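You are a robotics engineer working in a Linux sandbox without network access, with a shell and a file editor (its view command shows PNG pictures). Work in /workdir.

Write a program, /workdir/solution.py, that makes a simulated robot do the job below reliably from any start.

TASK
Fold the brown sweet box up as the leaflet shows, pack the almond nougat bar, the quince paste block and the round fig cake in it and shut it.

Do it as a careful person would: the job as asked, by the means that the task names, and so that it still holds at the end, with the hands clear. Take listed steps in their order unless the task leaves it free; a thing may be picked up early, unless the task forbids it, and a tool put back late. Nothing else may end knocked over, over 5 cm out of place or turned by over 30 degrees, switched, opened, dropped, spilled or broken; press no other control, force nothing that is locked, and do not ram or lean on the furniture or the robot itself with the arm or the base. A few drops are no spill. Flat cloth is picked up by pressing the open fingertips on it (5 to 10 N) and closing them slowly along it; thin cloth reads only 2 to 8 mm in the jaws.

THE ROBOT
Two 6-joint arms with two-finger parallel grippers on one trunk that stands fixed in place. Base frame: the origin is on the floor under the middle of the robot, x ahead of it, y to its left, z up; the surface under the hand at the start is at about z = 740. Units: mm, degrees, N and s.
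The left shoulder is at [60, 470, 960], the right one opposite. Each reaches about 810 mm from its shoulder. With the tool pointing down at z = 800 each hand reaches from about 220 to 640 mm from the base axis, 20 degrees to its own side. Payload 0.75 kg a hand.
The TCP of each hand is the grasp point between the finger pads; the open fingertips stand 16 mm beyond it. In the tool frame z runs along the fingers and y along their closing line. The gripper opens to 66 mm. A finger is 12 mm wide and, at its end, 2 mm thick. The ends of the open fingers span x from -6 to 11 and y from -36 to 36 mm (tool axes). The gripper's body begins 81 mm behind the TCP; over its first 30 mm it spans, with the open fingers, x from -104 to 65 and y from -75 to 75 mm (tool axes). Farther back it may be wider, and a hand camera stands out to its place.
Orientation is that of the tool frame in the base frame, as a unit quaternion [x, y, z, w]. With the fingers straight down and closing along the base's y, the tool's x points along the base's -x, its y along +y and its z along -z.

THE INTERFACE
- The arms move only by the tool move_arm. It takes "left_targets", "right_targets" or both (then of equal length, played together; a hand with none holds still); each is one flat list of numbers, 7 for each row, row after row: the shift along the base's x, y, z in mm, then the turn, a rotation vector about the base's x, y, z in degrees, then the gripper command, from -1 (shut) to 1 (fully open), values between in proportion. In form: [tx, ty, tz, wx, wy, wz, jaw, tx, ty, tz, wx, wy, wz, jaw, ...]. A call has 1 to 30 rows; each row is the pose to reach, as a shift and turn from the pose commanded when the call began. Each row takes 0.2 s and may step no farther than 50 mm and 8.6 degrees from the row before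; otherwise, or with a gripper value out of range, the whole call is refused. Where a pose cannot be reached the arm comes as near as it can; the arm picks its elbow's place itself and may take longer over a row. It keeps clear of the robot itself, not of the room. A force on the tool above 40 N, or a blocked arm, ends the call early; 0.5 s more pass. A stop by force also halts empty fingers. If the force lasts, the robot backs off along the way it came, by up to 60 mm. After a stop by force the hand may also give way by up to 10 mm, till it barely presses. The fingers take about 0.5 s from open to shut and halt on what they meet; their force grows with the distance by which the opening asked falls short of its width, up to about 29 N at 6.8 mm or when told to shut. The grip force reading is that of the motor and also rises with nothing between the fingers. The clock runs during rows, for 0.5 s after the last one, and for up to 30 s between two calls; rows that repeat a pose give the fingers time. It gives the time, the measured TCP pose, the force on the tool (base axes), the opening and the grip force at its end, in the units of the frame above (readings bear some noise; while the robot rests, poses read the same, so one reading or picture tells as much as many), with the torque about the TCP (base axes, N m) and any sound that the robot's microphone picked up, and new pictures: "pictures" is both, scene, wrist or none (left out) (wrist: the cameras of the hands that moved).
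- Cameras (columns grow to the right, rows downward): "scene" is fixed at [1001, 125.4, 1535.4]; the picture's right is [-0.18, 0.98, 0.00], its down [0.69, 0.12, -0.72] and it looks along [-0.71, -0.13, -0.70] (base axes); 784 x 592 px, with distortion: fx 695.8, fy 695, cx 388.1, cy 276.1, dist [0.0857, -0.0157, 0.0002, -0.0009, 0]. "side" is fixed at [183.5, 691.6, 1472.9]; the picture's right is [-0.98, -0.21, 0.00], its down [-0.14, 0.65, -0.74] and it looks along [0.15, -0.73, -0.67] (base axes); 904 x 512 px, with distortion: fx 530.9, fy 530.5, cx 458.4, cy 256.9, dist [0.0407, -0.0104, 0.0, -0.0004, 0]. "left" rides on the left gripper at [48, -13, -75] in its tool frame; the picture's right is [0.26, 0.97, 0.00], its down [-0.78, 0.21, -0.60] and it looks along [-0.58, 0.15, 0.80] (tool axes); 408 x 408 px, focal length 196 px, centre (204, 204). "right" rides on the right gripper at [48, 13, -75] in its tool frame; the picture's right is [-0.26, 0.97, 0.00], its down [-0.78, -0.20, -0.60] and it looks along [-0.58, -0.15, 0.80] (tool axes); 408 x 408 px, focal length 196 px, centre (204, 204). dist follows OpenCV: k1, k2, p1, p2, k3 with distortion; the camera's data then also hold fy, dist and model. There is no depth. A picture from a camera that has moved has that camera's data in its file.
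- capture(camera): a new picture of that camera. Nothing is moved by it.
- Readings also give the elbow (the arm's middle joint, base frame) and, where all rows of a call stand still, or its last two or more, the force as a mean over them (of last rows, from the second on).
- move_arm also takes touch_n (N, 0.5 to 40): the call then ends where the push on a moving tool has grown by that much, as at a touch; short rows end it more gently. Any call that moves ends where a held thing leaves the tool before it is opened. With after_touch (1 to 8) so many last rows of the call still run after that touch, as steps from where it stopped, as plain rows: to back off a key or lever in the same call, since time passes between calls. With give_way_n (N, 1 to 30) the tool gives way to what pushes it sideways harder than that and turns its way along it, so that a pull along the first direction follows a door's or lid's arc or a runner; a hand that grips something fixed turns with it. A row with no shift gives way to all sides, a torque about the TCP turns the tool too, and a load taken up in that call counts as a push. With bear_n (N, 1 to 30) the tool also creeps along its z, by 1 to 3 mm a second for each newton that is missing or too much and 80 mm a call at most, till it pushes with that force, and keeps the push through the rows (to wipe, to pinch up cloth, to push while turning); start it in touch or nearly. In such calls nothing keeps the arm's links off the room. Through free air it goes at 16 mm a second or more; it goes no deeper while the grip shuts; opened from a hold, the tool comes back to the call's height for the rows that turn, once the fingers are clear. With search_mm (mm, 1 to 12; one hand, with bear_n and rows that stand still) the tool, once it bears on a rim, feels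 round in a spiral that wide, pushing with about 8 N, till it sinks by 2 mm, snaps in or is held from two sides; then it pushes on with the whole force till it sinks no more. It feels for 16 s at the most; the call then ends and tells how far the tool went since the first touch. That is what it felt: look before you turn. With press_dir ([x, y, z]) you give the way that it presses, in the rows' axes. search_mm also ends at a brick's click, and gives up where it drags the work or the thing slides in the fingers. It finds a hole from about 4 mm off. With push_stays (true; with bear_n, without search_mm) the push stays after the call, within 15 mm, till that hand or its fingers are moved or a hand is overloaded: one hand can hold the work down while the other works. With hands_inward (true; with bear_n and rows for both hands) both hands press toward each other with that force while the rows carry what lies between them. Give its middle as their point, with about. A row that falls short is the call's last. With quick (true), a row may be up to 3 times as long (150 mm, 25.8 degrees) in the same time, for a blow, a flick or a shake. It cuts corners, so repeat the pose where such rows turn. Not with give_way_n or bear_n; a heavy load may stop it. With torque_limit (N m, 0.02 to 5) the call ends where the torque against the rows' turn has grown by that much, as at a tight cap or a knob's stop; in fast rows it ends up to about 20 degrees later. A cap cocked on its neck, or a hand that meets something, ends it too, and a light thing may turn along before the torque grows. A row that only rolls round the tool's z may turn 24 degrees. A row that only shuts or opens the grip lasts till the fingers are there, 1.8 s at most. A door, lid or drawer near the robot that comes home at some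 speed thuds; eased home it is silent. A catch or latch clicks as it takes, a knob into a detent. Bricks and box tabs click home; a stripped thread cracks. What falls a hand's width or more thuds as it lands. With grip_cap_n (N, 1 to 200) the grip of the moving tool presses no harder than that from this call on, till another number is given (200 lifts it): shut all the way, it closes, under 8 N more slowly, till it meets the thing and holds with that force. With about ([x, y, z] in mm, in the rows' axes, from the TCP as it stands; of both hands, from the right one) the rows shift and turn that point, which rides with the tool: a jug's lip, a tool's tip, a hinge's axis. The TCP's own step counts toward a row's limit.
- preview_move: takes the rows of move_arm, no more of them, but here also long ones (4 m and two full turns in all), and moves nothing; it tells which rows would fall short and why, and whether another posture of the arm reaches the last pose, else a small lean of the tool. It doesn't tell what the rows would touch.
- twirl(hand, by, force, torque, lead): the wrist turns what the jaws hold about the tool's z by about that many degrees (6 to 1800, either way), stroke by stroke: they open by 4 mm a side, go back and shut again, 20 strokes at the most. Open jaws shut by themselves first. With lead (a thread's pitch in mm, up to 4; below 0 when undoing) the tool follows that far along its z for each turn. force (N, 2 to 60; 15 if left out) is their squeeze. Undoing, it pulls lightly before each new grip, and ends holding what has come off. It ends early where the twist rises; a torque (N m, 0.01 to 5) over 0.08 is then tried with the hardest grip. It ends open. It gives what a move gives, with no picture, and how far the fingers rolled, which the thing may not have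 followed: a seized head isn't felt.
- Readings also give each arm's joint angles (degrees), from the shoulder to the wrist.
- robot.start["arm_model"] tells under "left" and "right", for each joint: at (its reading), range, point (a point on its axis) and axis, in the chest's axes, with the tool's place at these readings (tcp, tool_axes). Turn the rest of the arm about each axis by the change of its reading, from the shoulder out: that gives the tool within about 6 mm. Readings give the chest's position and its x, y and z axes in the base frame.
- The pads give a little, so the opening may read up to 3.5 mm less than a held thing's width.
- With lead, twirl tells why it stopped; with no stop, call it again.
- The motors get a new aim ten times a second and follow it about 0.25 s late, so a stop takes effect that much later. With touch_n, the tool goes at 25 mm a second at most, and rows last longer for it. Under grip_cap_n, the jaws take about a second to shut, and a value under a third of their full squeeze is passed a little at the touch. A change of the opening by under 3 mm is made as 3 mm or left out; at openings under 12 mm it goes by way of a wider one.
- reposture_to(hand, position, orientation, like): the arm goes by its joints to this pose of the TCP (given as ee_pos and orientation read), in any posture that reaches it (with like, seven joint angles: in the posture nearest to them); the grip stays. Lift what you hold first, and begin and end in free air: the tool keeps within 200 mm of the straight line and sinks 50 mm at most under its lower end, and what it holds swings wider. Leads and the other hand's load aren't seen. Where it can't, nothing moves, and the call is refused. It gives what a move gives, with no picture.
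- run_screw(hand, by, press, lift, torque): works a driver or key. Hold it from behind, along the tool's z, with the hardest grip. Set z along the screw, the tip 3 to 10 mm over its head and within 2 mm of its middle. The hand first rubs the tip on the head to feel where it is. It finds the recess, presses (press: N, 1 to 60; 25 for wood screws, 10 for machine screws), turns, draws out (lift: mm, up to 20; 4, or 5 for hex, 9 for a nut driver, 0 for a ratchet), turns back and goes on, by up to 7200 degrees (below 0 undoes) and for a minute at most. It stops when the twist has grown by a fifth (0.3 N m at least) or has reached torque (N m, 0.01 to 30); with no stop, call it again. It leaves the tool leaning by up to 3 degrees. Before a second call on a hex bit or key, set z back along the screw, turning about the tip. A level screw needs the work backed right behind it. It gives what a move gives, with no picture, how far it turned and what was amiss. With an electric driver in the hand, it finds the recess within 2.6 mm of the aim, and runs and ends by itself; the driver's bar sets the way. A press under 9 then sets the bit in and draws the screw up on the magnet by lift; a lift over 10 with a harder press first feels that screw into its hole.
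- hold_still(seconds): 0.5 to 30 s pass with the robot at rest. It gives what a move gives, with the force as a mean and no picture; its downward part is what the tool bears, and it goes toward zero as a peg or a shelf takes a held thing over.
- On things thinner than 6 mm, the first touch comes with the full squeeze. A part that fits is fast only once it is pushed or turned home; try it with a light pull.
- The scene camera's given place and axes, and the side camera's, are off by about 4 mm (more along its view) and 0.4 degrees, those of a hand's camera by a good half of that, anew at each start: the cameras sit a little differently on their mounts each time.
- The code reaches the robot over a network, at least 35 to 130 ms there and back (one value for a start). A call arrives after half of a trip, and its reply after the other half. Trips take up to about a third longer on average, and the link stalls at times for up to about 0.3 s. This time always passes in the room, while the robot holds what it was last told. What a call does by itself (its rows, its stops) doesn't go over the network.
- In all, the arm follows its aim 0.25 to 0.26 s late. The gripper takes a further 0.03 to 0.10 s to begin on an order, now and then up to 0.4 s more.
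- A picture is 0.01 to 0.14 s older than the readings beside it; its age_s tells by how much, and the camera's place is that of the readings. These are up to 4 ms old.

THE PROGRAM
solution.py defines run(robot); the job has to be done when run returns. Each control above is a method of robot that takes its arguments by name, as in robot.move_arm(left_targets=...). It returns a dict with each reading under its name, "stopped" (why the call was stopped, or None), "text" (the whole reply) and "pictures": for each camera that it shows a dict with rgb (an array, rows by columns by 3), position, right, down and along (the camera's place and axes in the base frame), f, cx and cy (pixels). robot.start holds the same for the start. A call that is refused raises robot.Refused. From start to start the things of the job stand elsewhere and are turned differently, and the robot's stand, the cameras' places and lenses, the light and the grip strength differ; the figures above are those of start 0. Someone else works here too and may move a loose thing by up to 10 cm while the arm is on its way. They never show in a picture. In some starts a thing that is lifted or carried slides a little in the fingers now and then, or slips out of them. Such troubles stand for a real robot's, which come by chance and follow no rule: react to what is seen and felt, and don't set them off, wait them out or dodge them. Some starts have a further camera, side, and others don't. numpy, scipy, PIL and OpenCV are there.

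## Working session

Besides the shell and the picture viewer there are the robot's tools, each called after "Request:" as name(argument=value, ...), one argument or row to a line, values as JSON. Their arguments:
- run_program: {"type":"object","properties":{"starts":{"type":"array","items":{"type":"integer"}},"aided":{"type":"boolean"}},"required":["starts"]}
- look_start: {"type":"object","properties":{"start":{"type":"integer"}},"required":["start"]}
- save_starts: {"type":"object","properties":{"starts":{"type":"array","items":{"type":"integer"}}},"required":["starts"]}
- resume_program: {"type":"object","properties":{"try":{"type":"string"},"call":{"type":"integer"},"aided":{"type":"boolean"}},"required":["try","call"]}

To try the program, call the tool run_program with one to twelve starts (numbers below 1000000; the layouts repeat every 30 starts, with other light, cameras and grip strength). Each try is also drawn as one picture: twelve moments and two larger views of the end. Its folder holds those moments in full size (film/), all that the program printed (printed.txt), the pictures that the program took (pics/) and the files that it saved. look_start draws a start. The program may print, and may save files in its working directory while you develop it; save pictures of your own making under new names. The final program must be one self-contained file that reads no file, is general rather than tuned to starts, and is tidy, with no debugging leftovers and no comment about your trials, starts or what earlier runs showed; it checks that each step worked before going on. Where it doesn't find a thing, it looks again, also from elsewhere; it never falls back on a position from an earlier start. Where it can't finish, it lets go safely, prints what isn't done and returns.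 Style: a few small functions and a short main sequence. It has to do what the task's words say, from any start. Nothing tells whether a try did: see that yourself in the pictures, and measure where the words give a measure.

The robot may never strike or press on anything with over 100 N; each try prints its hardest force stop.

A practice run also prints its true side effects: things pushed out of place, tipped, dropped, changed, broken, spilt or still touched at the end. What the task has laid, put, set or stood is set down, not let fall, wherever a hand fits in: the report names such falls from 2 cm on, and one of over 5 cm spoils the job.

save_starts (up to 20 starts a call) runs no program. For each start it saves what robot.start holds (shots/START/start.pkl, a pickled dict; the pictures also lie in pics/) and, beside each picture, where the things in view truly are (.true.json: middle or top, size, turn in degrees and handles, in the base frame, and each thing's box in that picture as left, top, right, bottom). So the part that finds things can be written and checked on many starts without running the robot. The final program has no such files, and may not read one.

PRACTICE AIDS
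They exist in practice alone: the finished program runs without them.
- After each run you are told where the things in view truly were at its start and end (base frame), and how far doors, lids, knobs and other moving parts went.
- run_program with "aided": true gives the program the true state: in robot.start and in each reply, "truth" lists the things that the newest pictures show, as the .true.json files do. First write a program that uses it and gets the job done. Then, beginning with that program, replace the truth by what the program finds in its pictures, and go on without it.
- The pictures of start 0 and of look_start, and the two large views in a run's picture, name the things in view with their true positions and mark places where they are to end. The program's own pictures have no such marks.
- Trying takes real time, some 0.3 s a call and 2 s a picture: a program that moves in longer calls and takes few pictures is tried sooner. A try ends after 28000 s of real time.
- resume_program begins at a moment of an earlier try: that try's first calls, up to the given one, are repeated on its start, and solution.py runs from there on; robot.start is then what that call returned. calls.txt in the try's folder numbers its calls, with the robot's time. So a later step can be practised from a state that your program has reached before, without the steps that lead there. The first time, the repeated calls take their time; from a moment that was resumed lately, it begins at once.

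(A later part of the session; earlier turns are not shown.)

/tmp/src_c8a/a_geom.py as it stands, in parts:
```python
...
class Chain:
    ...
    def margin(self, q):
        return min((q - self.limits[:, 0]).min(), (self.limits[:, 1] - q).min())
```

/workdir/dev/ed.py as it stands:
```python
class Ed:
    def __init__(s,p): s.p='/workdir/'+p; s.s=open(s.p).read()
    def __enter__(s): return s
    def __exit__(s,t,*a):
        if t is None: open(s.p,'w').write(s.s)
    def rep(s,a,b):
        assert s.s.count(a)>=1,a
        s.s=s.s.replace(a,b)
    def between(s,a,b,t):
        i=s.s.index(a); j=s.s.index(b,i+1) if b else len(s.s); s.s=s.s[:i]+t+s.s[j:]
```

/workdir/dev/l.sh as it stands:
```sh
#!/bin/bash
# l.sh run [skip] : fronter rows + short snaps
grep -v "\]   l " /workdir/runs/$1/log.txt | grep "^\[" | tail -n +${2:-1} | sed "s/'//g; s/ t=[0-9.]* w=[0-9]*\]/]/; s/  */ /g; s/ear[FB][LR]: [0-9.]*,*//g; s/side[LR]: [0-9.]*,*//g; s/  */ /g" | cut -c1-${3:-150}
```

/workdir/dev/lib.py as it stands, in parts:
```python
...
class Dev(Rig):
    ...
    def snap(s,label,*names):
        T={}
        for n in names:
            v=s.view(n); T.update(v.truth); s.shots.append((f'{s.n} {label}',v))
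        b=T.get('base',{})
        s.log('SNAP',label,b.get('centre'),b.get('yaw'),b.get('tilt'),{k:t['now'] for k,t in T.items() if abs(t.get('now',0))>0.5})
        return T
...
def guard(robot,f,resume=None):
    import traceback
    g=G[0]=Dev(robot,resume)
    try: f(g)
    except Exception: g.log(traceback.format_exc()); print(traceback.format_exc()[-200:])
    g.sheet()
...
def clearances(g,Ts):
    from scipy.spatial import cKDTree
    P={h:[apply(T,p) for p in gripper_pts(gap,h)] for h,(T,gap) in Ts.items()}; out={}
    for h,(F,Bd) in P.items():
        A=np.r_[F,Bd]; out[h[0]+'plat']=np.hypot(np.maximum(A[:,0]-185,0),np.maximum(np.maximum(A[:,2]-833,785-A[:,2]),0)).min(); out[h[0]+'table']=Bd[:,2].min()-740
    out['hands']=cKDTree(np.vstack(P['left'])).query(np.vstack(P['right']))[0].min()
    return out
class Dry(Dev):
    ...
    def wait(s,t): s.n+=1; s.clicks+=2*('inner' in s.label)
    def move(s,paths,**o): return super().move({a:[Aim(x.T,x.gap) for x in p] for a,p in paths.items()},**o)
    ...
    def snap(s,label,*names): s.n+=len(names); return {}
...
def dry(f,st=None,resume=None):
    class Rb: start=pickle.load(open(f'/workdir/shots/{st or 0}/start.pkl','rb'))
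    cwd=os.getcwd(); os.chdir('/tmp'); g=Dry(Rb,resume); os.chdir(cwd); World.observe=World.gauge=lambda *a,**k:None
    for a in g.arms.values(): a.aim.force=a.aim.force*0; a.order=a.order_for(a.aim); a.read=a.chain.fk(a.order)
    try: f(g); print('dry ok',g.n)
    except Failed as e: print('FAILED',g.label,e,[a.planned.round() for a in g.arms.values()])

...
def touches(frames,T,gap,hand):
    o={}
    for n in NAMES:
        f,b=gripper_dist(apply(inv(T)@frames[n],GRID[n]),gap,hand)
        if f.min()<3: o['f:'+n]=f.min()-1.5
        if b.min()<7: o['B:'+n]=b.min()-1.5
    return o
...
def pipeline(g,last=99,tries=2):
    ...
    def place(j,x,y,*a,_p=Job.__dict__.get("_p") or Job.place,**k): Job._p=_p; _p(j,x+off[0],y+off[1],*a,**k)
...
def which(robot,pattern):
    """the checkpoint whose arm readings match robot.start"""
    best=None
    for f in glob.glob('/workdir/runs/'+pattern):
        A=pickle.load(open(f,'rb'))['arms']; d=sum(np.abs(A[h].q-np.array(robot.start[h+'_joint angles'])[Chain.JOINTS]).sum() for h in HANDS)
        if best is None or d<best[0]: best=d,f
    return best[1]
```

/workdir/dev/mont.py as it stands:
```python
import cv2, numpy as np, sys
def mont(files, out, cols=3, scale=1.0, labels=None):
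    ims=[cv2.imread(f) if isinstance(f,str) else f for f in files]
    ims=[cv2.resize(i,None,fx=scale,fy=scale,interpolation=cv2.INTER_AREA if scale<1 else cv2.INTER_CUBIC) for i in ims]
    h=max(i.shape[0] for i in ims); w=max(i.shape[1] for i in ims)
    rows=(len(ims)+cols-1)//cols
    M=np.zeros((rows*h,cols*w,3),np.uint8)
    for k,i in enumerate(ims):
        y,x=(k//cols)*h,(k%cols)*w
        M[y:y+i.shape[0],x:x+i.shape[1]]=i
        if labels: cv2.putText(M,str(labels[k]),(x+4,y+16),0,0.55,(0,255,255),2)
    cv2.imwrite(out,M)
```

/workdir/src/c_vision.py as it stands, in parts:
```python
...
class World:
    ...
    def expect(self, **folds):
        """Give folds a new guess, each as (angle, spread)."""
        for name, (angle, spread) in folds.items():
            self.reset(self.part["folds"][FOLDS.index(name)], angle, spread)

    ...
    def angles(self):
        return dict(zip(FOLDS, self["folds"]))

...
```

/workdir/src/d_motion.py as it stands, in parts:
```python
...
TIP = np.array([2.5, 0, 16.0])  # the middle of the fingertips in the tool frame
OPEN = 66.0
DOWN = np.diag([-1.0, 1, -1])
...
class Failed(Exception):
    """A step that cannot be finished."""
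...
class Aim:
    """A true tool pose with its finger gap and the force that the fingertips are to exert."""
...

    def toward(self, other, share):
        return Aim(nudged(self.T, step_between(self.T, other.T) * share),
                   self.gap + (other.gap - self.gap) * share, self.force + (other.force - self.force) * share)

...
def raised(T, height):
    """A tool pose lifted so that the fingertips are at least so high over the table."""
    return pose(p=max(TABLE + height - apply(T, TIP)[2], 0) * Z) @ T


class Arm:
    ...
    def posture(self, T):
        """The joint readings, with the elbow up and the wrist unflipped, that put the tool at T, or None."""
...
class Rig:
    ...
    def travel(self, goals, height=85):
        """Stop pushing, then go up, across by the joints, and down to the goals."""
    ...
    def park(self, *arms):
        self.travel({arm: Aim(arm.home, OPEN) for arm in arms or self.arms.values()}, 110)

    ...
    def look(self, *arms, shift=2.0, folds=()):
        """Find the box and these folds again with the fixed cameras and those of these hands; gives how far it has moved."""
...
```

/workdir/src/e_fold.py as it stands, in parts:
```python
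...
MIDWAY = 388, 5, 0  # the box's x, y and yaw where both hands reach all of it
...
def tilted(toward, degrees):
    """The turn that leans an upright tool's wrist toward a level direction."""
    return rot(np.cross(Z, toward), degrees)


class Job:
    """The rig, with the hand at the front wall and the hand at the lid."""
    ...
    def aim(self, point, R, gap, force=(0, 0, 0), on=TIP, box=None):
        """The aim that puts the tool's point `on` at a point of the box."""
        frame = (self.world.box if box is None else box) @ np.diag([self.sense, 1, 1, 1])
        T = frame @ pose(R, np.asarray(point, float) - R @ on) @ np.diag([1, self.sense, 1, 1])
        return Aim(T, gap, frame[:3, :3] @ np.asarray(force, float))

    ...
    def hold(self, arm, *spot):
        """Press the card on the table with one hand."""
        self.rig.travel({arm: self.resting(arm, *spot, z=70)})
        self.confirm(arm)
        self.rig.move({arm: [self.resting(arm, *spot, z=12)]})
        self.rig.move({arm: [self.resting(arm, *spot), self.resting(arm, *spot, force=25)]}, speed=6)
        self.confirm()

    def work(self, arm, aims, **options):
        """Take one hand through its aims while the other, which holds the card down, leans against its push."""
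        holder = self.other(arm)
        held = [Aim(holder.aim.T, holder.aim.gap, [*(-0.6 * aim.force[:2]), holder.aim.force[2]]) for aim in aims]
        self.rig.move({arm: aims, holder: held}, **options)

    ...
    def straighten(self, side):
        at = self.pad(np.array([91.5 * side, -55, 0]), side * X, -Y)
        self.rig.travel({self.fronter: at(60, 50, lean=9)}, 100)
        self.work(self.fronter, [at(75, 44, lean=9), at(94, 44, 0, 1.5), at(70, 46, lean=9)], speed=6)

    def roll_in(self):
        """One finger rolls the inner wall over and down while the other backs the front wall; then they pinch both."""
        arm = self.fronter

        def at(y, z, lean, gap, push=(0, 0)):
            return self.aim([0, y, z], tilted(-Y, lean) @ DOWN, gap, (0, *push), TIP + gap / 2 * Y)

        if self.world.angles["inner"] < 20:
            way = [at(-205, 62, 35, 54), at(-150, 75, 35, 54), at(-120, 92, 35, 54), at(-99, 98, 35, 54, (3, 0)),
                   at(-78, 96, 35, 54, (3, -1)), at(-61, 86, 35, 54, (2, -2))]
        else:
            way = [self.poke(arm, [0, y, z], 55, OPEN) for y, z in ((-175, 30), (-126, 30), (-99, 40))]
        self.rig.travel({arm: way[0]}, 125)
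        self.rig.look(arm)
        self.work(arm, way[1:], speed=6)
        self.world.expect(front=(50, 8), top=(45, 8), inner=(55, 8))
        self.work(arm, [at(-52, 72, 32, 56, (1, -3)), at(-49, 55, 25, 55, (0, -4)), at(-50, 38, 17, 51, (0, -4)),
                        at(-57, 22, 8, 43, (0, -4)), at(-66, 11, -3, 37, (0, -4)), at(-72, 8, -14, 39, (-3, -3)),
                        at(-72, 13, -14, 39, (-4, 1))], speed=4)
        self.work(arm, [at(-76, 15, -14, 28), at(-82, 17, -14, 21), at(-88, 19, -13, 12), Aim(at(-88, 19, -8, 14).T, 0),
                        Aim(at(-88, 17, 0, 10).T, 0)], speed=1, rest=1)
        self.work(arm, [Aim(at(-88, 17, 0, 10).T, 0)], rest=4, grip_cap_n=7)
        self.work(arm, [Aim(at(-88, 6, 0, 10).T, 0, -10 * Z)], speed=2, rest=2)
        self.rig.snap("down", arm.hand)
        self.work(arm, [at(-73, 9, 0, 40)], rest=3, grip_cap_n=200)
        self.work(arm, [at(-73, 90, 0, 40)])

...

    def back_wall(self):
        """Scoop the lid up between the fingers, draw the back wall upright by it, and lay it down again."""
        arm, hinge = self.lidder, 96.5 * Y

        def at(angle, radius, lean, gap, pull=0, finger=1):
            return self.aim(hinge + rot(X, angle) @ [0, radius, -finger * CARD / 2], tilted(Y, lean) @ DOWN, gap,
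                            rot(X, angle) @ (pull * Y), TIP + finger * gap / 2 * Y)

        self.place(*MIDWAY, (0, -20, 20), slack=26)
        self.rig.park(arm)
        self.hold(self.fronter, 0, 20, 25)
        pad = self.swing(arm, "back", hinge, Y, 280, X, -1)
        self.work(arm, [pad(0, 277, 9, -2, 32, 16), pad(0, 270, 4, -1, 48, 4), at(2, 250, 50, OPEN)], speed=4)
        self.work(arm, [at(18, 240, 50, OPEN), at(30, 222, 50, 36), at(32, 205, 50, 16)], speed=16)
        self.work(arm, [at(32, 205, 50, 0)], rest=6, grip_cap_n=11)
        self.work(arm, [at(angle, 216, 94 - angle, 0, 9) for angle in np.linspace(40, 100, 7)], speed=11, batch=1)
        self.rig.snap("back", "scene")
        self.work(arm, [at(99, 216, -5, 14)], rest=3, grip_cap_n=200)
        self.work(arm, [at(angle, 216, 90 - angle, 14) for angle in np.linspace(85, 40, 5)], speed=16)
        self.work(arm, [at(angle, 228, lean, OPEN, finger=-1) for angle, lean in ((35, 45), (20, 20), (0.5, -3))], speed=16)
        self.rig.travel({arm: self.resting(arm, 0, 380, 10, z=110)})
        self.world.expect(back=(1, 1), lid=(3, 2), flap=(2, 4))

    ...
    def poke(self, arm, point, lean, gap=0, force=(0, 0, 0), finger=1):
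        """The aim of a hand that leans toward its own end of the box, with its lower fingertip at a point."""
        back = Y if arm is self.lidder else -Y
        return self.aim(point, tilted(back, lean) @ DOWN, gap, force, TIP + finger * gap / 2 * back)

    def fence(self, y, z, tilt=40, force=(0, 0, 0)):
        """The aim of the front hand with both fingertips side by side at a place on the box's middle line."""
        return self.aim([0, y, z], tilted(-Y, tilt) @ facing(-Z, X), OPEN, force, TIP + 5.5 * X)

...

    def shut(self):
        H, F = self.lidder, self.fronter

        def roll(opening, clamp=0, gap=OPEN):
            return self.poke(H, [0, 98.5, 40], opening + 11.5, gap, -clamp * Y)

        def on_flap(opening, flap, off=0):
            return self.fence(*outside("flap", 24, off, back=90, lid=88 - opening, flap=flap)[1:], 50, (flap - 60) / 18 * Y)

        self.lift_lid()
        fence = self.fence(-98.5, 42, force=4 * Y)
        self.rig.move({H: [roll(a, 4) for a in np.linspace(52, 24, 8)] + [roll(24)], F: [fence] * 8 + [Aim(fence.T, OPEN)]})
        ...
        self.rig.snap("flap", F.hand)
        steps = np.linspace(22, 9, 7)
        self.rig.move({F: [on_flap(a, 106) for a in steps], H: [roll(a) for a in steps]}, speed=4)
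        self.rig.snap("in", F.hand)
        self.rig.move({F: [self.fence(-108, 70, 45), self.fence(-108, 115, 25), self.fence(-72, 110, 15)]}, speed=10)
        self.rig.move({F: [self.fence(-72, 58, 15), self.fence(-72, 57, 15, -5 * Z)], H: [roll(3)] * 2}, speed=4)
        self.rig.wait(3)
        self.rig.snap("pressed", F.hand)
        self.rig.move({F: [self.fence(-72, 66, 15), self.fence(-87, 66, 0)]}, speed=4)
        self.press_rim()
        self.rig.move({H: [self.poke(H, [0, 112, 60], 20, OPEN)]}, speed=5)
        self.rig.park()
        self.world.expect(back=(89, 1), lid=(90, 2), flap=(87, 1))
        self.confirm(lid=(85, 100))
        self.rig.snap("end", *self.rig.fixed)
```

```bash
cd /workdir && cat > dev/t_rim.py <<'E'
import sys; sys.path.insert(0,'/workdir/dev')
from lib import *
def f(g):
  j=Job(g,g.packer.table); w=g.world
  w.expect(front=(90,1),top=(80,1),inner=(100,1)); w.x[0]=400
  for fx,fr in ((0,25),(0,35),(-15,30)):
    F=j.aim([fx,-88,20],tilted(-X,fr)@DOWN,10,on=TIP+5*Y); H=j.lidder; out=[]
    print('fronter',fx,fr,j.fronter.posture(F.T),touches(w.frames,F.T,10,'right'),clearances(g,{'right':(F.T,10),'left':(H.home,0)}))
    for x,tilt,az,roll in product((50,70),(15,25,35,45),range(-40,41,20),range(0,360,45)):
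        R=rot(Z,az)@tilted(Y,tilt)@DOWN@rot(Z,roll); a=j.aim([x,-92,55],R,0)
        q=H.posture(a.T); q2=H.posture(raised(a.T,90))
        if q is None or q2 is None or min(H.chain.margin(q),H.chain.margin(q2))<6 or q[4]<15: continue
        c=clearances(g,{j.fronter.hand:(F.T,10),H.hand:(a.T,0)})
        if c['hands']<20: continue
        t={k:round(v) for k,v in touches(w.frames,a.T,0,H.hand).items() if k[0]=='B'}
        if not t: out.append((round(c['hands']),x,tilt,az,roll,round(c[H.hand[0]+'table']),round(H.chain.margin(q)),q.round().tolist()))
    for o in sorted(out,reverse=True)[:5]+[o for o in out if o[4]==90 and o[3]==0]+[o for o in out if o[4]==0 and o[3]==0]: print(o)
dry(f,15,'/workdir/runs/051_start15/s9.pkl')
E
python dev/t_rim.py | sed 's/np.float64//g; s/\(\.[0-9]\)[0-9]*/\1/g'
```

```text
fronter 0 25 [ 54.8  38.4  93.5 -32.6  38.7  78.9] {'f:front': (-2.3e-14), 'f:top': (0.0), 'f:inner': (0.1)} {'rplat': (119.4), 'rtable': (75.3), 'lplat': (167.3), 'ltable': (260.0), 'hands': (338.2)}
fronter 0 35 [ 58.3  38.3  98.6 -54.   36.9 101.2] {'f:front': (-2.3e-14), 'f:top': (0.0), 'f:inner': (0.1), 'f:earFL': (-6.9)} {'rplat': (108.1), 'rtable': (59.2), 'lplat': (167.3), 'ltable': (260.0), 'hands': (340.3)}
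fronter -15 30 [ 58.2  37.   98.5 -44.2  37.1  92.6] {'f:front': (-3.7e-14), 'f:top': (0.0), 'f:inner': (0.1), 'f:earFL': (-9.5)} {'rplat': (98.4), 'rtable': (67.4), 'lplat': (167.3), 'ltable': (260.0), 'hands': (339.5)}
(22, 70, 45, 0, 0, 68, 9, [44.0, 61.0, 49.0, 47.0, 42.0, 20.0])
(22, 70, 45, 0, 0, 68, 9, [44.0, 61.0, 49.0, 47.0, 42.0, 20.0])
dry ok 221
```

```bash
cd /workdir && cat > dev/t_rim.py <<'E'
import sys; sys.path.insert(0,'/workdir/dev')
from lib import *
def f(g):
  j=Job(g,g.packer.table); w=g.world
  w.expect(front=(90,1),top=(80,1),inner=(100,1),earFL=(90,1),earFR=(90,1)); w.x[0]=395
  for fx,fr in ((25,0),(35,0),(0,20),(20,12)):
    F=j.aim([fx,-88,20],tilted(X,fr)@DOWN,10,on=TIP+5*Y); H=j.lidder; out=[]
    print('fronter',fx,fr,j.fronter.posture(F.T),j.fronter.posture(j.aim([fx,-72,13],tilted(-Y,-14)@DOWN,39,on=TIP+19.5*Y).T))
    for x,tilt,az,roll in product((-72,),(15,25,35,45),range(-20,41,20),range(0,360,45)):
        R=rot(Z,az)@tilted(Y,tilt)@DOWN@rot(Z,roll); a=j.aim([x,-92,55],R,0)
        q=H.posture(a.T); q2=H.posture(raised(a.T,90))
        if q is None or q2 is None or min(H.chain.margin(q),H.chain.margin(q2))<6 or q[4]<15: continue
        c=clearances(g,{j.fronter.hand:(F.T,10),H.hand:(a.T,0)})
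        if c['hands']<20: continue
        t={k:round(v) for k,v in touches(w.frames,a.T,0,H.hand).items() if k[0]=='B'}
        if not t: out.append((round(c['hands']),x,tilt,az,roll,round(c[H.hand[0]+'plat']),round(H.chain.margin(q)),q.round().tolist()))
    for o in sorted(out,key=lambda o:-min(o[0],o[5]))[:6]+[o for o in out if o[4] in(0,90) and o[3] in(0,20)]: print(o)
dry(f,15,'/workdir/runs/051_start15/s9.pkl')
E
python dev/t_rim.py | sed 's/np.float64//g; s/\.0\b//g'
```

```text
fronter 25 0 [45.  48.2 69.4  1.2 63.4 43.9] [48.9 57.9 51.7 -8.2 82.  50.2]
(34, -72, 35, 40, 135, 36, 27, [69, 43, 79, -24, 25, -3])
(27, -72, 35, 40, 180, 30, 27, [69, 43, 80, -25, 24, -48])
(24, -72, 25, 40, 135, 48, 23, [67, 47, 68, -10, 40, -18])
(24, -72, 25, 40, 315, 48, 13, [67, 46, 70, -10, 39, 162])
(24, -72, 25, 40, 225, 21, 24, [67, 46, 69, -10, 39, -108])
(21, -72, 35, 20, 135, 45, 28, [64, 42, 81, 9, 20, -55])
fronter 35 0 [44.2 49.6 66.5  1.2 64.8 43.2] [48.1 59.8 47.9 -8.3 83.7 49.2]
(41, -72, 35, 40, 135, 36, 27, [69, 43, 79, -24, 25, -3])
(33, -72, 25, 40, 135, 48, 23, [67, 47, 68, -10, 40, -18])
(33, -72, 25, 40, 315, 48, 13, [67, 46, 70, -10, 39, 162])
(31, -72, 35, 40, 90, 48, 27, [68, 43, 79, -24, 24, 41])
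(30, -72, 25, 40, 180, 43, 23, [67, 47, 68, -10, 40, -63])
(30, -72, 35, 20, 180, 39, 28, [64, 42, 82, 9, 19, -100])
(24, -72, 35, 20, 90, 53, 28, [63, 42, 81, 10, 20, -10])
fronter 0 20 [41.5 57.5 53.6 14.2 85.4 37.5] [50.8 53.9 59.8 -7.9 78.2 52.7]
(38, -72, 35, 40, 45, 55, 27, [68, 43, 80, -24, 24, 86])
(33, -72, 35, 40, 135, 36, 27, [69, 43, 79, -24, 25, -3])
(35, -72, 35, 40, 180, 30, 27, [69, 43, 80, -25, 24, -48])
(28, -72, 25, 40, 180, 43, 23, [67, 47, 68, -10, 40, -63])
(28, -72, 35, 20, 180, 39, 28, [64, 42, 82, 9, 19, -100])
(28, -72, 35, 40, 0, 43, 27, [68, 43, 80, -24, 24, 131])
(22, -72, 35, 20, 90, 53, 28, [63, 42, 81, 10, 20, -10])
fronter 20 12 [42.1 55.  56.9  9.3 78.3 38.7] [49.3 57.  53.5 -8.1 81.1 50.7]
(39, -72, 35, 40, 45, 55, 27, [68, 43, 80, -24, 24, 86])
(38, -72, 35, 40, 135, 36, 27, [69, 43, 79, -24, 25, -3])
(35, -72, 35, 40, 90, 48, 27, [68, 43, 79, -24, 24, 41])
(34, -72, 25, 40, 180, 43, 23, [67, 47, 68, -10, 40, -63])
(34, -72, 35, 20, 180, 39, 28, [64, 42, 82, 9, 19, -100])
(34, -72, 35, 40, 0, 43, 27, [68, 43, 80, -24, 24, 131])
(21, -72, 25, 20, 90, 63, 24, [64, 46, 69, 5, 38, -6])
(29, -72, 35, 20, 90, 53, 28, [63, 42, 81, 10, 20, -10])
dry ok 221
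```

```bash
cd /workdir && for d in runs/04[67]* runs/051*; do grep -B7 -m1 "SNAP down" $d/log.txt | grep " 1[56] tip" | head -1 | sed "s/.*tip/${d:5}/; s/  */ /g" | cut -c1-100; done
```

```text
046_start0 [ 0.1 -93.7 23.1] miss [ 0.1 -0.7 6.1] w 8.1 29.0 F [ 0.9 -0.2 5. ] q5 56 
046_start25 [ 1.5 -94.3 23.8] miss [ 1.5 -1.3 6.8] w 8.0 30.7 F [-0.1 0.1 5.6] q5 58 
046_start29 [ -0. -92.2 21.2] miss [-0. 0.8 4.2] w 8.0 27.8 F [2.6 1.2 1. ] q5 58 
046_start3 [ 1.4 -94.2 23.4] miss [ 1.4 -1.2 6.4] w 8.2 25.1 F [ 0.9 -0.7 5.2] q5 59 
046_start4 [ 1.6 -94.2 22.7] miss [ 1.6 -1.2 5.7] w 8.1 29.7 F [-0.1 0.7 4.4] q5 61 
046_start9 [ -1.4 -93. 23.1] miss [-1.4 0. 6.1] w 8.4 23.4 F [ 0.5 -1. 3.2] q5 59 
047_start1 [ 1.3 -94.3 25.6] miss [ 1.3 -1.3 8.6] w 8.1 32.6 F [ 0.2 -0.9 6.5] q5 55 
047_start10 [ -0. -93.7 14.8] miss [-0. -0.7 -2.2] w 8.2 32.1 F [ 3.1 4. -2.3] q5 59 
047_start11 [ 2.1 -94.5 22.3] miss [ 2.1 -1.5 5.3] w 8.1 27.2 F [1.2 1.9 4.4] q5 58 
047_start12 [ 0.7 -93.8 15.7] miss [ 0.7 -0.8 -1.3] w 8.1 32.4 F [ 3.9 4.2 -3.5] q5 63 
047_start13 [ 0.6 -93. 15.7] miss [ 0.6 -0. -1.3] w 8.1 30.7 F [ 5.4 5.5 -3.3] q5 57 
047_start19 [ -1.4 -93. 13.3] miss [-1.4 -0. -3.7] w 8.4 29.3 F [ 4.8 6.4 -4.4] q5 63 
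047_start25 [ 0.2 -94.1 22. ] miss [ 0.2 -1.1 5. ] w 8.1 27.7 F [-0.1 1.6 1.6] q5 59 
047_start5 [ -2. -92.8 13.3] miss [-2. 0.2 -3.7] w 8.3 21.7 F [ 3.1 5. -3.8] q5 58 
047_start6 [ 1.2 -93.5 21.2] miss [ 1.2 -0.5 4.2] w 8.3 26.9 F [0.4 1.7 2.5] q5 57 
047_start7 [ 1.8 -94.1 21.2] miss [ 1.8 -1.1 4.2] w 8.4 23.2 F [2.1 1.5 0.7] q5 60 
047_start8 [ 1.4 -93.4 16.4] miss [ 1.4 -0.4 -0.6] w 8.0 31.1 F [ 5.5 5.5 -3.2] q5 56 
051_start15 [ 0.2 -92.2 14.7] miss [ 0.2 0.8 -2.3] w 8.5 28.9 F [ 5.5 6.5 -5. ] q5 59 
051_start16 [ 0.7 -93.8 22.4] miss [ 0.7 -0.8 5.4] w 8.2 28.3 F [-0.4 -0.3 5.1] q5 58 
051_start18 [ 1.1 -93.5 22.3] miss [ 1.1 -0.5 5.3] w 8.2 22.6 F [ 0.3 -0.9 3.4] q5 59 
051_start19 [ 1.4 -93.6 21.9] miss [ 1.4 -0.6 4.9] w 8.4 28.0 F [0. 1.2 2.8] q5 63 
051_start20 [ 0.4 -94.1 22. ] miss [ 0.4 -1.1 5. ] w 8.4 21.5 F [0.5 0.3 3.9] q5 59 
051_start21 [ 0.9 -94.2 15.6] miss [ 0.9 -1.2 -1.4] w 8.3 28.3 F [ 3.7 4. -2.3] q5 60 
051_start22 [ 0.8 -93.3 22.7] miss [ 0.8 -0.3 5.7] w 8.2 23.6 F [2.3 2.2 3.2] q5 58 
051_start23 [ -1.2 -93. 14.2] miss [-1.2 -0. -2.8] w 8.6 21.7 F [ 5. 6. -4.3] q5 59 
051_start24 [ 0.8 -89.5 25. ] miss [0.8 3.5 8. ] w 18.2 18.8 F [0.7 1.6 3.9] q5 57 
051_start26 [ 2.4 -92.5 25.7] miss [2.4 0.5 8.7] w 13.0 15.4 F [-0.3 -0.2 5.9] q5 61 
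051_start27 [ 0.2 -93.8 21.1] miss [ 0.2 -0.8 4.1] w 8.4 21.0 F [2. 1. 3.4] q5 57 
051_start28 [ 1. -93.4 20.7] miss [ 1. -0.4 3.7] w 8.0 28.7 F [2.4 1.9 2.3] q5 61 
```

```bash
cd /workdir && bash dev/l.sh 051_start15 | awk -F'[][]' '$2>=264 && $2<=275'; bash dev/l.sh 051_start24 | awk -F'[][]' '$2>=264 && $2<=275'; bash dev/l.sh 051_start23 | awk -F'[][]' '$2>=266 && $2<=275'
```

```text
[264] r 10 tip [-76.7 -47.3 49.9] miss [ 0. 0.4 -0.2] w 65.9 0.1 F [ 2.9 3.1 -1.5] q5 23 
[265] r 25 tip [ -0.2 -156.7 56.8] miss [-0.2 -0.7 -0.2] w 65.9 0.2 F [-3.2 -0.4 1.2] q5 26 
[268] LOOK box [390.2 4.5 1.1] err [-5.2 5.4 0.1] earFR=78/88.5 earFL=76/88.5
[269] r 14 tip [ 2.9 -83.6 66. ] miss [ 2. -3.5 -1. ] w 65.9 0.0 F [-2. -4. 0.5] q5 46 
[270] r 25 tip [ 1.1 -85. 22.4] miss [1.1 5.9 4.6] w 42.5 18.8 F [ 1.3 6.7 -4.5] q5 37 
[271] r 15 tip [ -2.3 -83.5 19.2] miss [-2.3 9.5 2.2] w 42.2 27.8 F [ 6.7 10.3 -3.2] q5 59 
[272] r 5 tip [ -2.7 -83.9 20. ] miss [-2.7 9.1 3. ] w 44.0 8.1 F [ 2.9 7.1 -1.9] q5 59 
[273] r 10 tip [ -4.3 -84.3 6.4] miss [-4.3 8.7 0.4] w 42.9 4.8 F [1.2 5.8 7. ] q5 58 
[274] SNAP down [393.0, -2.0, 741.0] 1.0 0 {front: 77.1, inner: 98.9, top: 25.0, }
[275] r 5 tip [ -4.3 -83.7 10.9] miss [-4.3 9.3 1.9] w 41.8 10.4 F [ 1.1 6.9 -3.9] q5 58 
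[264] r 10 tip [-77. -47.6 49.6] miss [-0.2 0.2 -0.5] w 65.5 0.0 F [ 1.9 2.7 -1.6] q5 21 
[265] r 25 tip [ -0.6 -156.8 56.4] miss [-0.6 -0.7 -0.7] w 65.5 0.1 F [-3. -0.2 1. ] q5 24 
[268] LOOK box [399.4 0.9 2.8] err [-5.3 1.6 -0.2] top=41/55.6 inner=47/35.9 earFR=73/88.4 earFL=78/85.7
[269] r 14 tip [ 3.1 -84.4 64.6] miss [ 1.9 -4.7 -2.4] w 65.8 0.5 F [-2.7 -3.2 -1.4] q5 45 
[270] r 25 tip [ -1.3 -90.7 18.3] miss [-1.3 0.2 0.5] w 38.5 0.9 F [-1.6 2.3 -2. ] q5 37 
[271] r 15 tip [ -0.9 -93.4 13.9] miss [-0.9 -0.4 -3.1] w 8.5 21.7 F [ 4.1 5.3 -4.4] q5 57 
[272] r 5 tip [ -0.9 -93.3 14.1] miss [-0.9 -0.3 -2.9] w 9.0 7.2 F [ 2.1 4.4 -3.2] q5 57 
[273] r 10 tip [ -1.1 -94.2 6. ] miss [-1.1 -1.2 0. ] w 9.0 7.1 F [-0.7 0.1 9.4] q5 56 [heard: click, click]
[274] SNAP down [405.0, -1.0, 741.0] 3.0 0 {front: 89.7, inner: 100.1, top: 80.3, }
[275] r 5 tip [ -0. -96.7 8.3] miss [-0. -3.7 -0.7] w 39.8 0.1 F [ 0.5 0.4 -2.3] q5 57 
[266] r 25 tip [ -0.9 -156. 57.2] miss [-0.9 0. 0.2] w 64.1 0.0 F [-3.4 -0.6 1.8] q5 26 
[269] LOOK box [402.2 3.5 2.8] err [-0.1 -0.9 0.3] earFR=75/88.5 earFL=78/88.5
[270] r 14 tip [ 0.5 -83.4 66.6] miss [ 2.1 -3.8 -0.4] w 64.4 0.5 F [-3.2 -3.9 0.4] q5 47 
[271] r 25 tip [ 1.1 -84.9 22.3] miss [1.1 6. 4.6] w 41.0 6.7 F [ 1.3 7.5 -2.9] q5 39 
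[272] r 15 tip [ -6.2 -84.6 11.1] miss [-6.2 8.4 -5.9] w 32.0 22.1 F [ 8. 14.4 -7.6] q5 60 
[273] r 5 tip [ -6. -83.2 16. ] miss [-6. 9.8 -1. ] w 34.6 6.8 F [ 4.5 10.5 -4.2] q5 60 
[274] r 10 tip [ -7.2 -85.2 2.4] miss [-7.2 7.8 -3.6] w 33.8 5.6 F [0.9 7.5 2.3] q5 59 
[275] SNAP down [396.0, 1.0, 741.0] 1.0 0 {front: 86.8, inner: 110.7, top: 34.0, }
```

```bash
cd /workdir && python - <<'E'
import sys; sys.path.insert(0,'dev')
from ed import Ed
with Ed('src/e_fold.py') as e:
    e.between('    def roll_in(self):','    def back_wall(self):','''    def astride(self, y, z, lean, gap, push=(0, 0)):
        """The aim of the front hand with its fingers either side of the front wall, and the inner fingertip at a place."""
        return self.aim([0, y, z], tilted(-Y, lean) @ DOWN, gap, (0, *push), TIP + gap / 2 * Y)

    def roll_in(self):
        """One finger rolls the inner wall over and down while the other backs the front wall; then they pinch both."""
        arm, at = self.fronter, self.astride
        if self.world.angles["inner"] < 20:
            way = [at(-205, 62, 35, 54), at(-150, 75, 35, 54), at(-120, 92, 35, 54), at(-99, 98, 35, 54, (3, 0)),
                   at(-78, 96, 35, 54, (3, -1)), at(-61, 86, 35, 54, (2, -2))]
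        else:
            way = [self.poke(arm, [0, y, z], 55, OPEN) for y, z in ((-175, 30), (-126, 30), (-99, 40))]
        self.rig.travel({arm: way[0]}, 125)
        self.rig.look(arm)
        self.work(arm, way[1:], speed=6)
        self.world.expect(front=(50, 8), top=(45, 8), inner=(55, 8))
        self.work(arm, [at(-53, 72, 32, 55, (1, -3)), at(-52, 55, 25, 52, (0, -4)), at(-54, 38, 17, 47, (0, -4)),
                        at(-60, 24, 8, 40, (0, -4)), at(-68, 14, -3, 35, (0, -4)), at(-73, 11, -14, 37, (-3, -3)),
                        at(-73, 13, -14, 37, (-4, 0))], speed=4)
        for push in (9, 13, 16):
            self.work(arm, [at(-77, 13, -14, 26, (-push, 0)), at(-83, 14, -14, 18, (-push, 0)), at(-88, 15, -14, 17, (-push, 0)).shut(),
                            at(-88, 16, -10, 15, (-push / 2, 0)).shut(), at(-88, 17, 0, 10).shut()], speed=1, rest=1)
            self.rig.snap("pinch", arm.hand)
            if arm.width < 10.5:
                return
            self.work(arm, [at(-73, 13, -14, 37, (-4, 0))], speed=4, rest=2)
        raise Failed("the tabs are stuck on the bottom")

    def press_rim(self):
        """With the double wall held loosely, the other hand presses its top down, which drives the tabs home."""
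        def rim(z, press=0):
            return self.aim([-70, -94, z], rot(Z, 40) @ tilted(Y, 35) @ DOWN, 0, -press * Z)

        self.work(self.fronter, [self.fronter.aim], rest=4, grip_cap_n=7)
        self.work(self.fronter, [self.aim([0, -93, z], tilted(X, lean) @ DOWN, 0, -press * Z)
                                 for z, lean, press in ((18, 20, 0), (12, 20, 8), (12, 20, 3))], speed=2)
        self.rig.snap("down", self.fronter.hand)
        self.rig.travel({self.lidder: rim(68)})
        self.rig.move({self.lidder: [rim(57), rim(55, 22)]}, speed=4)
        self.rig.wait(4)
        self.rig.snap("top", self.fronter.hand, self.lidder.hand, "scene")
        self.rig.park(self.lidder)
        self.rig.move({self.fronter: [self.astride(-88, 14, 0, 10).shut()]})
        self.work(self.fronter, [self.astride(-73, 14, 0, 40)], rest=3, grip_cap_n=200)
        self.work(self.fronter, [self.astride(-73, 90, 0, 40)])

    def inner_wall(self):
        if self.rig.clicks < 2:
            if not self.lidder.aim.force.any():
                self.place(*MIDWAY, (0, 20, 8), slack=24)
                self.hold(self.lidder, 5, 140, 22)
            for side in (1, -1):
                self.straighten(side)
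            self.roll_in()
            self.press_rim()
        if self.rig.clicks < 2:
            raise Failed("the tabs did not click")
        self.world.expect(**dict.fromkeys(("front", "top", "inner", "earFL", "earFR", "sideL", "sideR"), (90, 0.5)))

''')
    e.rep('''        self.rig.move({F: [self.fence(-72, 66, 15), self.fence(-87, 66, 0)]}, speed=4)
        self.press_rim()
''','''        self.rig.move({F: [self.fence(-72, 70, 15)]}, speed=4)
''')
with Ed('src/d_motion.py') as e:
    e.rep('''    def toward(self, other''','''    def shut(self):
        return Aim(self.T, 0, self.force)

    def toward(self, other''')
E
cat > solution.py <<'E'
import sys; sys.path.insert(0,'/workdir/dev')
from lib import *
def f(g): pipeline(g,10); g.snap('end',*g.fixed)
def run(robot): guard(robot, f, which(robot,'051_*/s9.pkl'))
E
python - <<'E'
import sys; sys.path.insert(0,'/workdir/dev')
from lib import *
def f(g):
    g.verbose=2; j=Job(g,g.packer.table); g.clicks=0
    g.look=lambda *a,**k:0
    j.roll_in(); g.world.expect(front=(90,1),top=(80,1),inner=(100,1),earFL=(90,1),earFR=(90,1)); print('--'); j.press_rim()
dry(f,15,'/workdir/runs/051_start24/s9.pkl')
E
```

```text
dry 222 raising the front wall r [   3. -228.   49.] q [ 19.  27. 114.  54.  41. -33.] {}
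dry 223 raising the front wall r [  5. -76.  80.] q [38. 32. 97. 48. 38. -7.] {'rf:inner': -6}
dry 224 raising the front wall r [  7. -80.  42.] q [ 52.  52.  59. -11.  76.  46.] {'rf:inner': -10}
dry 225 raising the front wall r [  7. -89.  36.] q [48. 43. 76. -1. 58. 38.] {'rf:inner': -9}
--
dry 227 raising the front wall r [  7. -89.  36.] q [48. 43. 76. -1. 58. 38.] {'rf:front': -5, 'rf:top': -5, 'rf:inner': -2}
dry 228 raising the front wall r [  8. -89.  21.] q [42. 58. 51. 12. 84. 30.] {'rf:front': -8, 'rf:top': -8, 'rf:inner': -2, 'rf:earFR': -5}
dry 230 raising the front wall l [-72. -98.  75.] q [ 68.  44.  75. -26.  29. 128.] {'rf:front': -8, 'rf:top': -8, 'rf:inner': -2, 'rf:earFR': -5}
dry 231 raising the front wall l [-72. -98.  62.] q [ 68.  45.  75. -27.  28. 130.] {'rf:front': -8, 'rf:top': -8, 'rf:inner': -2, 'rf:earFR': -5}
dry 236 raising the front wall l [-38. 381. 178.] q [ 18.  -7. 122.  -1.  64.  16.] {'rf:front': -8, 'rf:top': -8, 'rf:inner': -2, 'rf:earFR': -5}
dry 237 raising the front wall r [  4. -86.  33.] q [48. 44. 76. -1. 57. 39.] {'rf:front': -5, 'rf:top': -8, 'rf:inner': -5}
dry 238 raising the front wall r [  4. -86.  33.] q [48. 44. 76. -1. 57. 39.] {}
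dry 239 raising the front wall r [  6. -85. 114.] q [48. 36. 72. -1. 67. 39.] {}
dry ok 239
```

```bash
cd /workdir && python - <<'E'
import sys; sys.path.insert(0,'dev')
from ed import Ed
with Ed('src/e_fold.py') as e:
    e.between('''        self.rig.park(self.lidder)
        self.rig.move({self.fronter: [self.astride''','''        if self.rig.clicks < 2:
            raise''','''        self.rig.move({self.lidder: [rim(57), rim(68)]}, speed=8)
        self.work(self.fronter, [Aim(self.fronter.aim.T, 40)], rest=3, grip_cap_n=200)
        self.rig.park()

    def inner_wall(self):
        if not self.lidder.aim.force.any():
            self.place(*MIDWAY, (0, 20, 8), slack=24)
            self.hold(self.lidder, 5, 140, 22)
        for side in (1, -1):
            self.straighten(side)
        self.roll_in()
        self.press_rim()
''')
E
python - <<'E'
import sys; sys.path.insert(0,'/workdir/dev')
from lib import *
def f(g):
    g.verbose=0; j=Job(g,g.packer.table); g.clicks=0
    g.look=lambda *a,**k:0
    j.roll_in(); g.world.expect(front=(90,1),top=(80,1),inner=(100,1),earFL=(90,1),earFR=(90,1)); print('--'); j.press_rim()
dry(f,15,'/workdir/runs/051_start24/s9.pkl')
E
```

```text
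--
dry ok 238
```

Request:
resume_program(
  try="051_start15",
  call=221,
  aided=true,
)

```text
start 15: the program ran to its end; ended at 478 s after 26 calls; force stops 0; side effects: none; picture: runs/054_start15/film.png
truly, at the start (base frame, mm): brown sweet box middle [432.0, -50.0, 741.0], turned 25.0 degrees; almond nougat bar middle [422.0, -521.0, 750.0], turned 8.0 degrees; brown sweet box inside top [431.0, -48.0, 743.0], turned 25.0 degrees; quince paste block middle [643.0, -291.0, 751.0], turned 7.0 degrees; round fig cake middle [301.0, 453.0, 751.0], turned 123.0 degrees; brown sweet box back wall middle [380.0, 62.0, 741.0], turned to -0.0 degrees (shut 90.0, open 0.0); brown sweet box left back ear middle [273.0, 11.0, 741.0], turned to 0.0 degrees (shut 90.0, open 0.0); brown sweet box lid middle [329.0, 168.0, 741.0], turned to 0.0 degrees (shut 90.0, open 0.0); brown sweet box left front ear middle [378.0, -211.0, 741.0], turned to -0.0 degrees (shut 90.0, open 0.0); brown sweet box right back ear middle [487.0, 111.0, 741.0], turned to 0.0 degrees (shut 90.0, open 0.0); brown sweet box left lid wing middle [230.0, 126.0, 741.0], turned to 0.0 degrees (shut 90.0, open 0.0); brown sweet box left side middle [325.0, -100.0, 741.0], turned to 0.0 degrees (shut 90.0, open 0.0); brown sweet box inner wall middle [510.0, -215.0, 741.0], turned to -0.0 degrees (shut 90.0, open 0.0); brown sweet box right lid wing middle [425.0, 218.0, 741.0], turned to 0.0 degrees (shut 90.0, open 0.0); brown sweet box wall top middle [497.0, -188.0, 741.0], turned to -0.0 degrees (shut 90.0, open 0.0); brown sweet box right side middle [539.0, 0.0, 741.0], turned to 0.0 degrees (shut 90.0, open 0.0)
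truly, at the end (base frame, mm): brown sweet box middle [395.0, 1.0, 742.0], turned 2.0 degrees; almond nougat bar middle [422.0, -521.0, 750.0], turned 8.0 degrees; brown sweet box inside top [395.0, 2.0, 743.0], turned 2.0 degrees; quince paste block middle [596.0, -432.0, 751.0], turned 7.0 degrees; round fig cake middle [301.0, 453.0, 751.0], turned 123.0 degrees; brown sweet box lid flap middle [384.0, 355.0, 742.0], turned to 0.0 degrees (shut 90.0, open 0.0); brown sweet box lid middle [388.0, 242.0, 741.0], turned to 0.0 degrees (shut 90.0, open 0.0); brown sweet box left lid wing middle [280.0, 242.0, 742.0], turned to 0.0 degrees (shut 90.0, open 0.0); brown sweet box right lid wing middle [496.0, 248.0, 742.0], turned to 0.1 degrees (shut 90.0, open 0.0); brown sweet box back wall middle [391.0, 124.0, 742.0], turned to -0.0 degrees (shut 90.0, open 0.0); brown sweet box left back ear middle [330.0, 95.0, 767.0], turned to 83.2 degrees (shut 90.0, open 0.0); brown sweet box wall top middle [397.0, -93.0, 795.0], turned to 82.2 degrees (shut 90.0, open 0.0); brown sweet box front wall middle [397.0, -96.0, 768.0], turned to 89.5 degrees (shut 90.0, open 0.0); brown sweet box right back ear middle [454.0, 98.0, 767.0], turned to 84.7 degrees (shut 90.0, open 0.0); brown sweet box inner wall middle [397.0, -89.0, 769.0], turned to 97.0 degrees (shut 90.0, open 0.0); brown sweet box left side middle [304.0, -2.0, 768.0], turned to 91.3 degrees (shut 90.0, open 0.0)
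truly, parts that move: brown sweet box back wall turns from 90 (shut) to 0 (open) degrees: -0 at the start, -0 to 2.4 on the way, -0 at the end; brown sweet box left back ear turns from 90 (shut) to 0 (open) degrees: 0 at the start, 0 to 83.2 on the way, 83.2 at the end; brown sweet box lid turns from 90 (shut) to 0 (open) degrees: 0 at the start, 0 to 0.2 on the way, 0 at the end; brown sweet box left front ear turns from 90 (shut) to 0 (open) degrees: -0 at the start, -0 to 90.1 on the way, 89.6 at the end; brown sweet box right back ear turns from 90 (shut) to 0 (open) degrees: 0 at the start, 0 to 84.7 on the way, 84.7 at the end; brown sweet box left lid wing turns from 90 (shut) to 0 (open) degrees: 0 at the start, 0 to 0 on the way, 0 at the end; brown sweet box left side turns from 90 (shut) to 0 (open) degrees: 0 at the start, 0 to 91.9 on the way, 91.3 at the end; brown sweet box inner wall turns from 90 (shut) to 0 (open) degrees: -0 at the start, -0 to 113.9 on the way, 97 at the end
```

Request:
resume_program(
  try="051_start24",
  call=221,
  aided=true,
)

```text
start 24: the program ran to its end; ended at 460 s after 26 calls; force stops 0; side effects: none; picture: runs/055_start24/film.png
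truly, at the start (base frame, mm): brown sweet box middle [420.0, -120.0, 741.0], turned 16.0 degrees; almond nougat bar middle [293.0, -434.0, 750.0], turned -43.0 degrees; brown sweet box inside top [419.0, -119.0, 743.0], turned 16.0 degrees; quince paste block middle [531.0, -468.0, 751.0], turned -63.0 degrees; round fig cake middle [497.0, 317.0, 751.0], turned -134.0 degrees; brown sweet box back wall middle [385.0, -2.0, 741.0], turned to -0.0 degrees (shut 90.0, open 0.0); brown sweet box left back ear middle [272.0, -36.0, 741.0], turned to 0.0 degrees (shut 90.0, open 0.0); brown sweet box lid middle [351.0, 111.0, 741.0], turned to 0.0 degrees (shut 90.0, open 0.0); brown sweet box left lid wing middle [247.0, 84.0, 741.0], turned to 0.0 degrees (shut 90.0, open 0.0); brown sweet box right back ear middle [498.0, 31.0, 741.0], turned to 0.0 degrees (shut 90.0, open 0.0); brown sweet box right lid wing middle [454.0, 145.0, 741.0], turned to 0.0 degrees (shut 90.0, open 0.0); brown sweet box left side middle [306.0, -154.0, 741.0], turned to 0.0 degrees (shut 90.0, open 0.0); brown sweet box left front ear middle [341.0, -271.0, 741.0], turned to -0.0 degrees (shut 90.0, open 0.0); brown sweet box right side middle [533.0, -87.0, 741.0], turned to 0.0 degrees (shut 90.0, open 0.0); brown sweet box lid flap middle [319.0, 220.0, 741.0], turned to -0.0 degrees (shut 90.0, open 0.0); brown sweet box wall top middle [463.0, -267.0, 741.0], turned to -0.0 degrees (shut 90.0, open 0.0)
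truly, at the end (base frame, mm): brown sweet box middle [403.0, 0.0, 742.0], turned 3.0 degrees; almond nougat bar middle [293.0, -434.0, 750.0], turned -43.0 degrees; brown sweet box inside top [403.0, 2.0, 743.0], turned 3.0 degrees; quince paste block middle [531.0, -468.0, 751.0], turned -63.0 degrees; round fig cake middle [523.0, 386.0, 751.0], turned -134.0 degrees; brown sweet box lid flap middle [382.0, 354.0, 742.0], turned to 0.0 degrees (shut 90.0, open 0.0); brown sweet box lid middle [389.0, 241.0, 741.0], turned to 0.0 degrees (shut 90.0, open 0.0); brown sweet box left lid wing middle [281.0, 238.0, 742.0], turned to 0.1 degrees (shut 90.0, open 0.0); brown sweet box right lid wing middle [496.0, 251.0, 742.0], turned to 0.1 degrees (shut 90.0, open 0.0); brown sweet box back wall middle [396.0, 123.0, 742.0], turned to -0.0 degrees (shut 90.0, open 0.0); brown sweet box wall top middle [408.0, -93.0, 795.0], turned to 83.4 degrees (shut 90.0, open 0.0); brown sweet box left front ear middle [346.0, -97.0, 768.0], turned to 89.6 degrees (shut 90.0, open 0.0); brown sweet box left back ear middle [335.0, 91.0, 768.0], turned to 87.0 degrees (shut 90.0, open 0.0); brown sweet box front wall middle [408.0, -96.0, 768.0], turned to 89.5 degrees (shut 90.0, open 0.0); brown sweet box inner wall middle [408.0, -89.0, 769.0], turned to 95.8 degrees (shut 90.0, open 0.0); brown sweet box right back ear middle [459.0, 100.0, 767.0], turned to 83.9 degrees (shut 90.0, open 0.0)
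truly, parts that move: brown sweet box back wall turns from 90 (shut) to 0 (open) degrees: -0 at the start, -0 to 2.7 on the way, -0 at the end; brown sweet box left back ear turns from 90 (shut) to 0 (open) degrees: 0 at the start, 0 to 87.1 on the way, 87 at the end; brown sweet box lid turns from 90 (shut) to 0 (open) degrees: 0 at the start, 0 to 0.2 on the way, 0 at the end; brown sweet box left lid wing turns from 90 (shut) to 0 (open) degrees: 0 at the start, 0 to 0.1 on the way, 0.1 at the end; brown sweet box right back ear turns from 90 (shut) to 0 (open) degrees: 0 at the start, 0 to 83.9 on the way, 83.9 at the end; brown sweet box right lid wing turns from 90 (shut) to 0 (open) degrees: 0 at the start, 0 to 0.1 on the way, 0.1 at the end; brown sweet box left side turns from 90 (shut) to 0 (open) degrees: 0 at the start, 0 to 90 on the way, 89.9 at the end; brown sweet box left front ear turns from 90 (shut) to 0 (open) degrees: -0 at the start, -0 to 90.1 on the way, 89.6 at the end
```

```bash
cd /workdir && for d in $(ls runs | tail -2); do echo $d; sed -i 's/grep -v "\\]   l "/grep -v "${4:-\\]   l }"/' dev/l.sh; bash dev/l.sh $d 10 150 '   l .* 13[0-9]\.' ; done
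```

```text
054_start15
[232] r 18 tip [ 0.5 -92.6 19.8] miss [0.5 0.4 2.8] w 8.1 29.1 F [3.4 3.9 0.8] q5 59 
[233] SNAP pinch [394.0, 0.0, 741.0] 2.0 0 {inner: 113.9, front: 90.2, top: 66.0, }
[234] r 5 tip [ 0.6 -92.6 19.8] miss [0.6 0.4 2.8] w 8.9 7.7 F [1.7 3.2 0.2] q5 59 
[235] r 10 tip [ -0.1 -92.4 16.8] miss [-0.1 0.6 4.8] w 9.2 5.3 F [-5.7 -4. 5.6] q5 65 
[236] SNAP down [394.0, 0.0, 741.0] 2.0 0 {inner: 102.2, front: 89.7, top: 78.2, }
[237] l 23 tip [-72.4 -94.6 67.1] miss [-2.4 -0.6 -0.9] w 0.0 9.4 F [ 0. -0.2 1.9] q5 25 
[238] l 8 tip [-72.9 -92.7 51.1] miss [-2.9 1.3 -3.9] w 0.0 9.1 F [ 1.4 -3.7 18.3] q5 24 [heard: click, click]
[242] SNAP top [395.0, 0.0, 742.0] 2.0 0 {inner: 97.6, front: 90.4, top: 82.8, }
[243] l 6 tip [-72.9 -96.4 68.1] miss [-2.9 -2.4 0.1] w 0.0 9.7 F [ 0.2 0. -2.4] q5 24 
[244] r 4 tip [ 1.9 -91.7 16.3] miss [1.9 1.3 4.3] w 40.0 0.1 F [-1.4 -0.1 -0.6] q5 83 
[244] l 4 tip [-73. -96.3 68.2] miss [-3. -2.3 0.2] w 0.0 10.2 F [-0.5 0.3 -2.3] q5 25
[245] l 27 tip [-40.6 375.4 173.1] miss [ 1. -0.7 0.4] w 65.9 0.1 F [ 2.8 -1.2 0.2] q5 25 
[245] r 27 tip [ -60.8 -384. 171.6] miss [ 0. -0.4 -0.4] w 65.9 0.0 F [ 3.1 0.9 -0.1] q5 64
[245] MARK s10 call 245
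[247] SNAP end [395.0, 1.0, 742.0] 2.0 0 { top: 82.2, front: 89.5, inner: 97.0, }
055_start24
[232] r 18 tip [ 0.9 -93.8 20. ] miss [ 0.9 -0.8 3. ] w 8.5 19.5 F [2.3 1.4 1.9] q5 57 
[233] SNAP pinch [402.0, 0.0, 741.0] 3.0 0 {inner: 110.3, front: 90.0, top: 69.7, }
[234] r 5 tip [ 0.9 -93.8 19.9] miss [ 0.9 -0.8 2.9] w 9.0 7.6 F [1.4 2. 1.6] q5 57 
[235] r 10 tip [ 0.2 -94.1 15.2] miss [ 0.2 -1.1 3.2] w 9.0 7.8 F [-6.4 -5.2 3.9] q5 64 [heard: click, click]
[236] SNAP down [402.0, 0.0, 741.0] 3.0 0 {inner: 100.1, front: 89.7, top: 80.2, }
[237] l 22 tip [-73.1 -93.4 66.6] miss [-3.1 0.6 -1.4] w 0.0 7.0 F [0.3 0.2 1.3] q5 29 
[238] l 8 tip [-72.4 -94.1 56.3] miss [-2.4 -0.1 1.3] w 0.0 6.6 F [-0.1 0. 21.6] q5 28 
[242] SNAP top [403.0, 0.0, 742.0] 3.0 0 {inner: 96.5, front: 90.2, top: 84.0, }
[243] l 6 tip [-72.7 -95.5 68. ] miss [-2.7 -1.5 -0. ] w 0.0 6.9 F [ 0.1 0.6 -2.4] q5 28 
[244] r 4 tip [ 3. -92.5 15.2] miss [3. 0.5 3.2] w 40.0 0.0 F [ 1.6 1.3 -0.9] q5 83 
[244] l 4 tip [-72.4 -95.9 69.7] miss [-2.4 -1.9 1.7] w 0.0 6.6 F [ 0.3 -0.7 -2.1] q5 30
[245] l 27 tip [-39.8 381.1 172.3] miss [-0.4 0. 0.3] w 66.0 0.1 F [ 3.2 -1. -0.7] q5 30 
[245] r 27 tip [ -78.5 -377.7 171.9] miss [ 1.2 0.3 -1.1] w 64.5 0.1 F [ 2.5 1.4 -0.1] q5 62
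[245] MARK s10 call 245
[247] SNAP end [403.0, 0.0, 742.0] 3.0 0 {top: 83.4, front: 89.5, inner: 95.8, }
```

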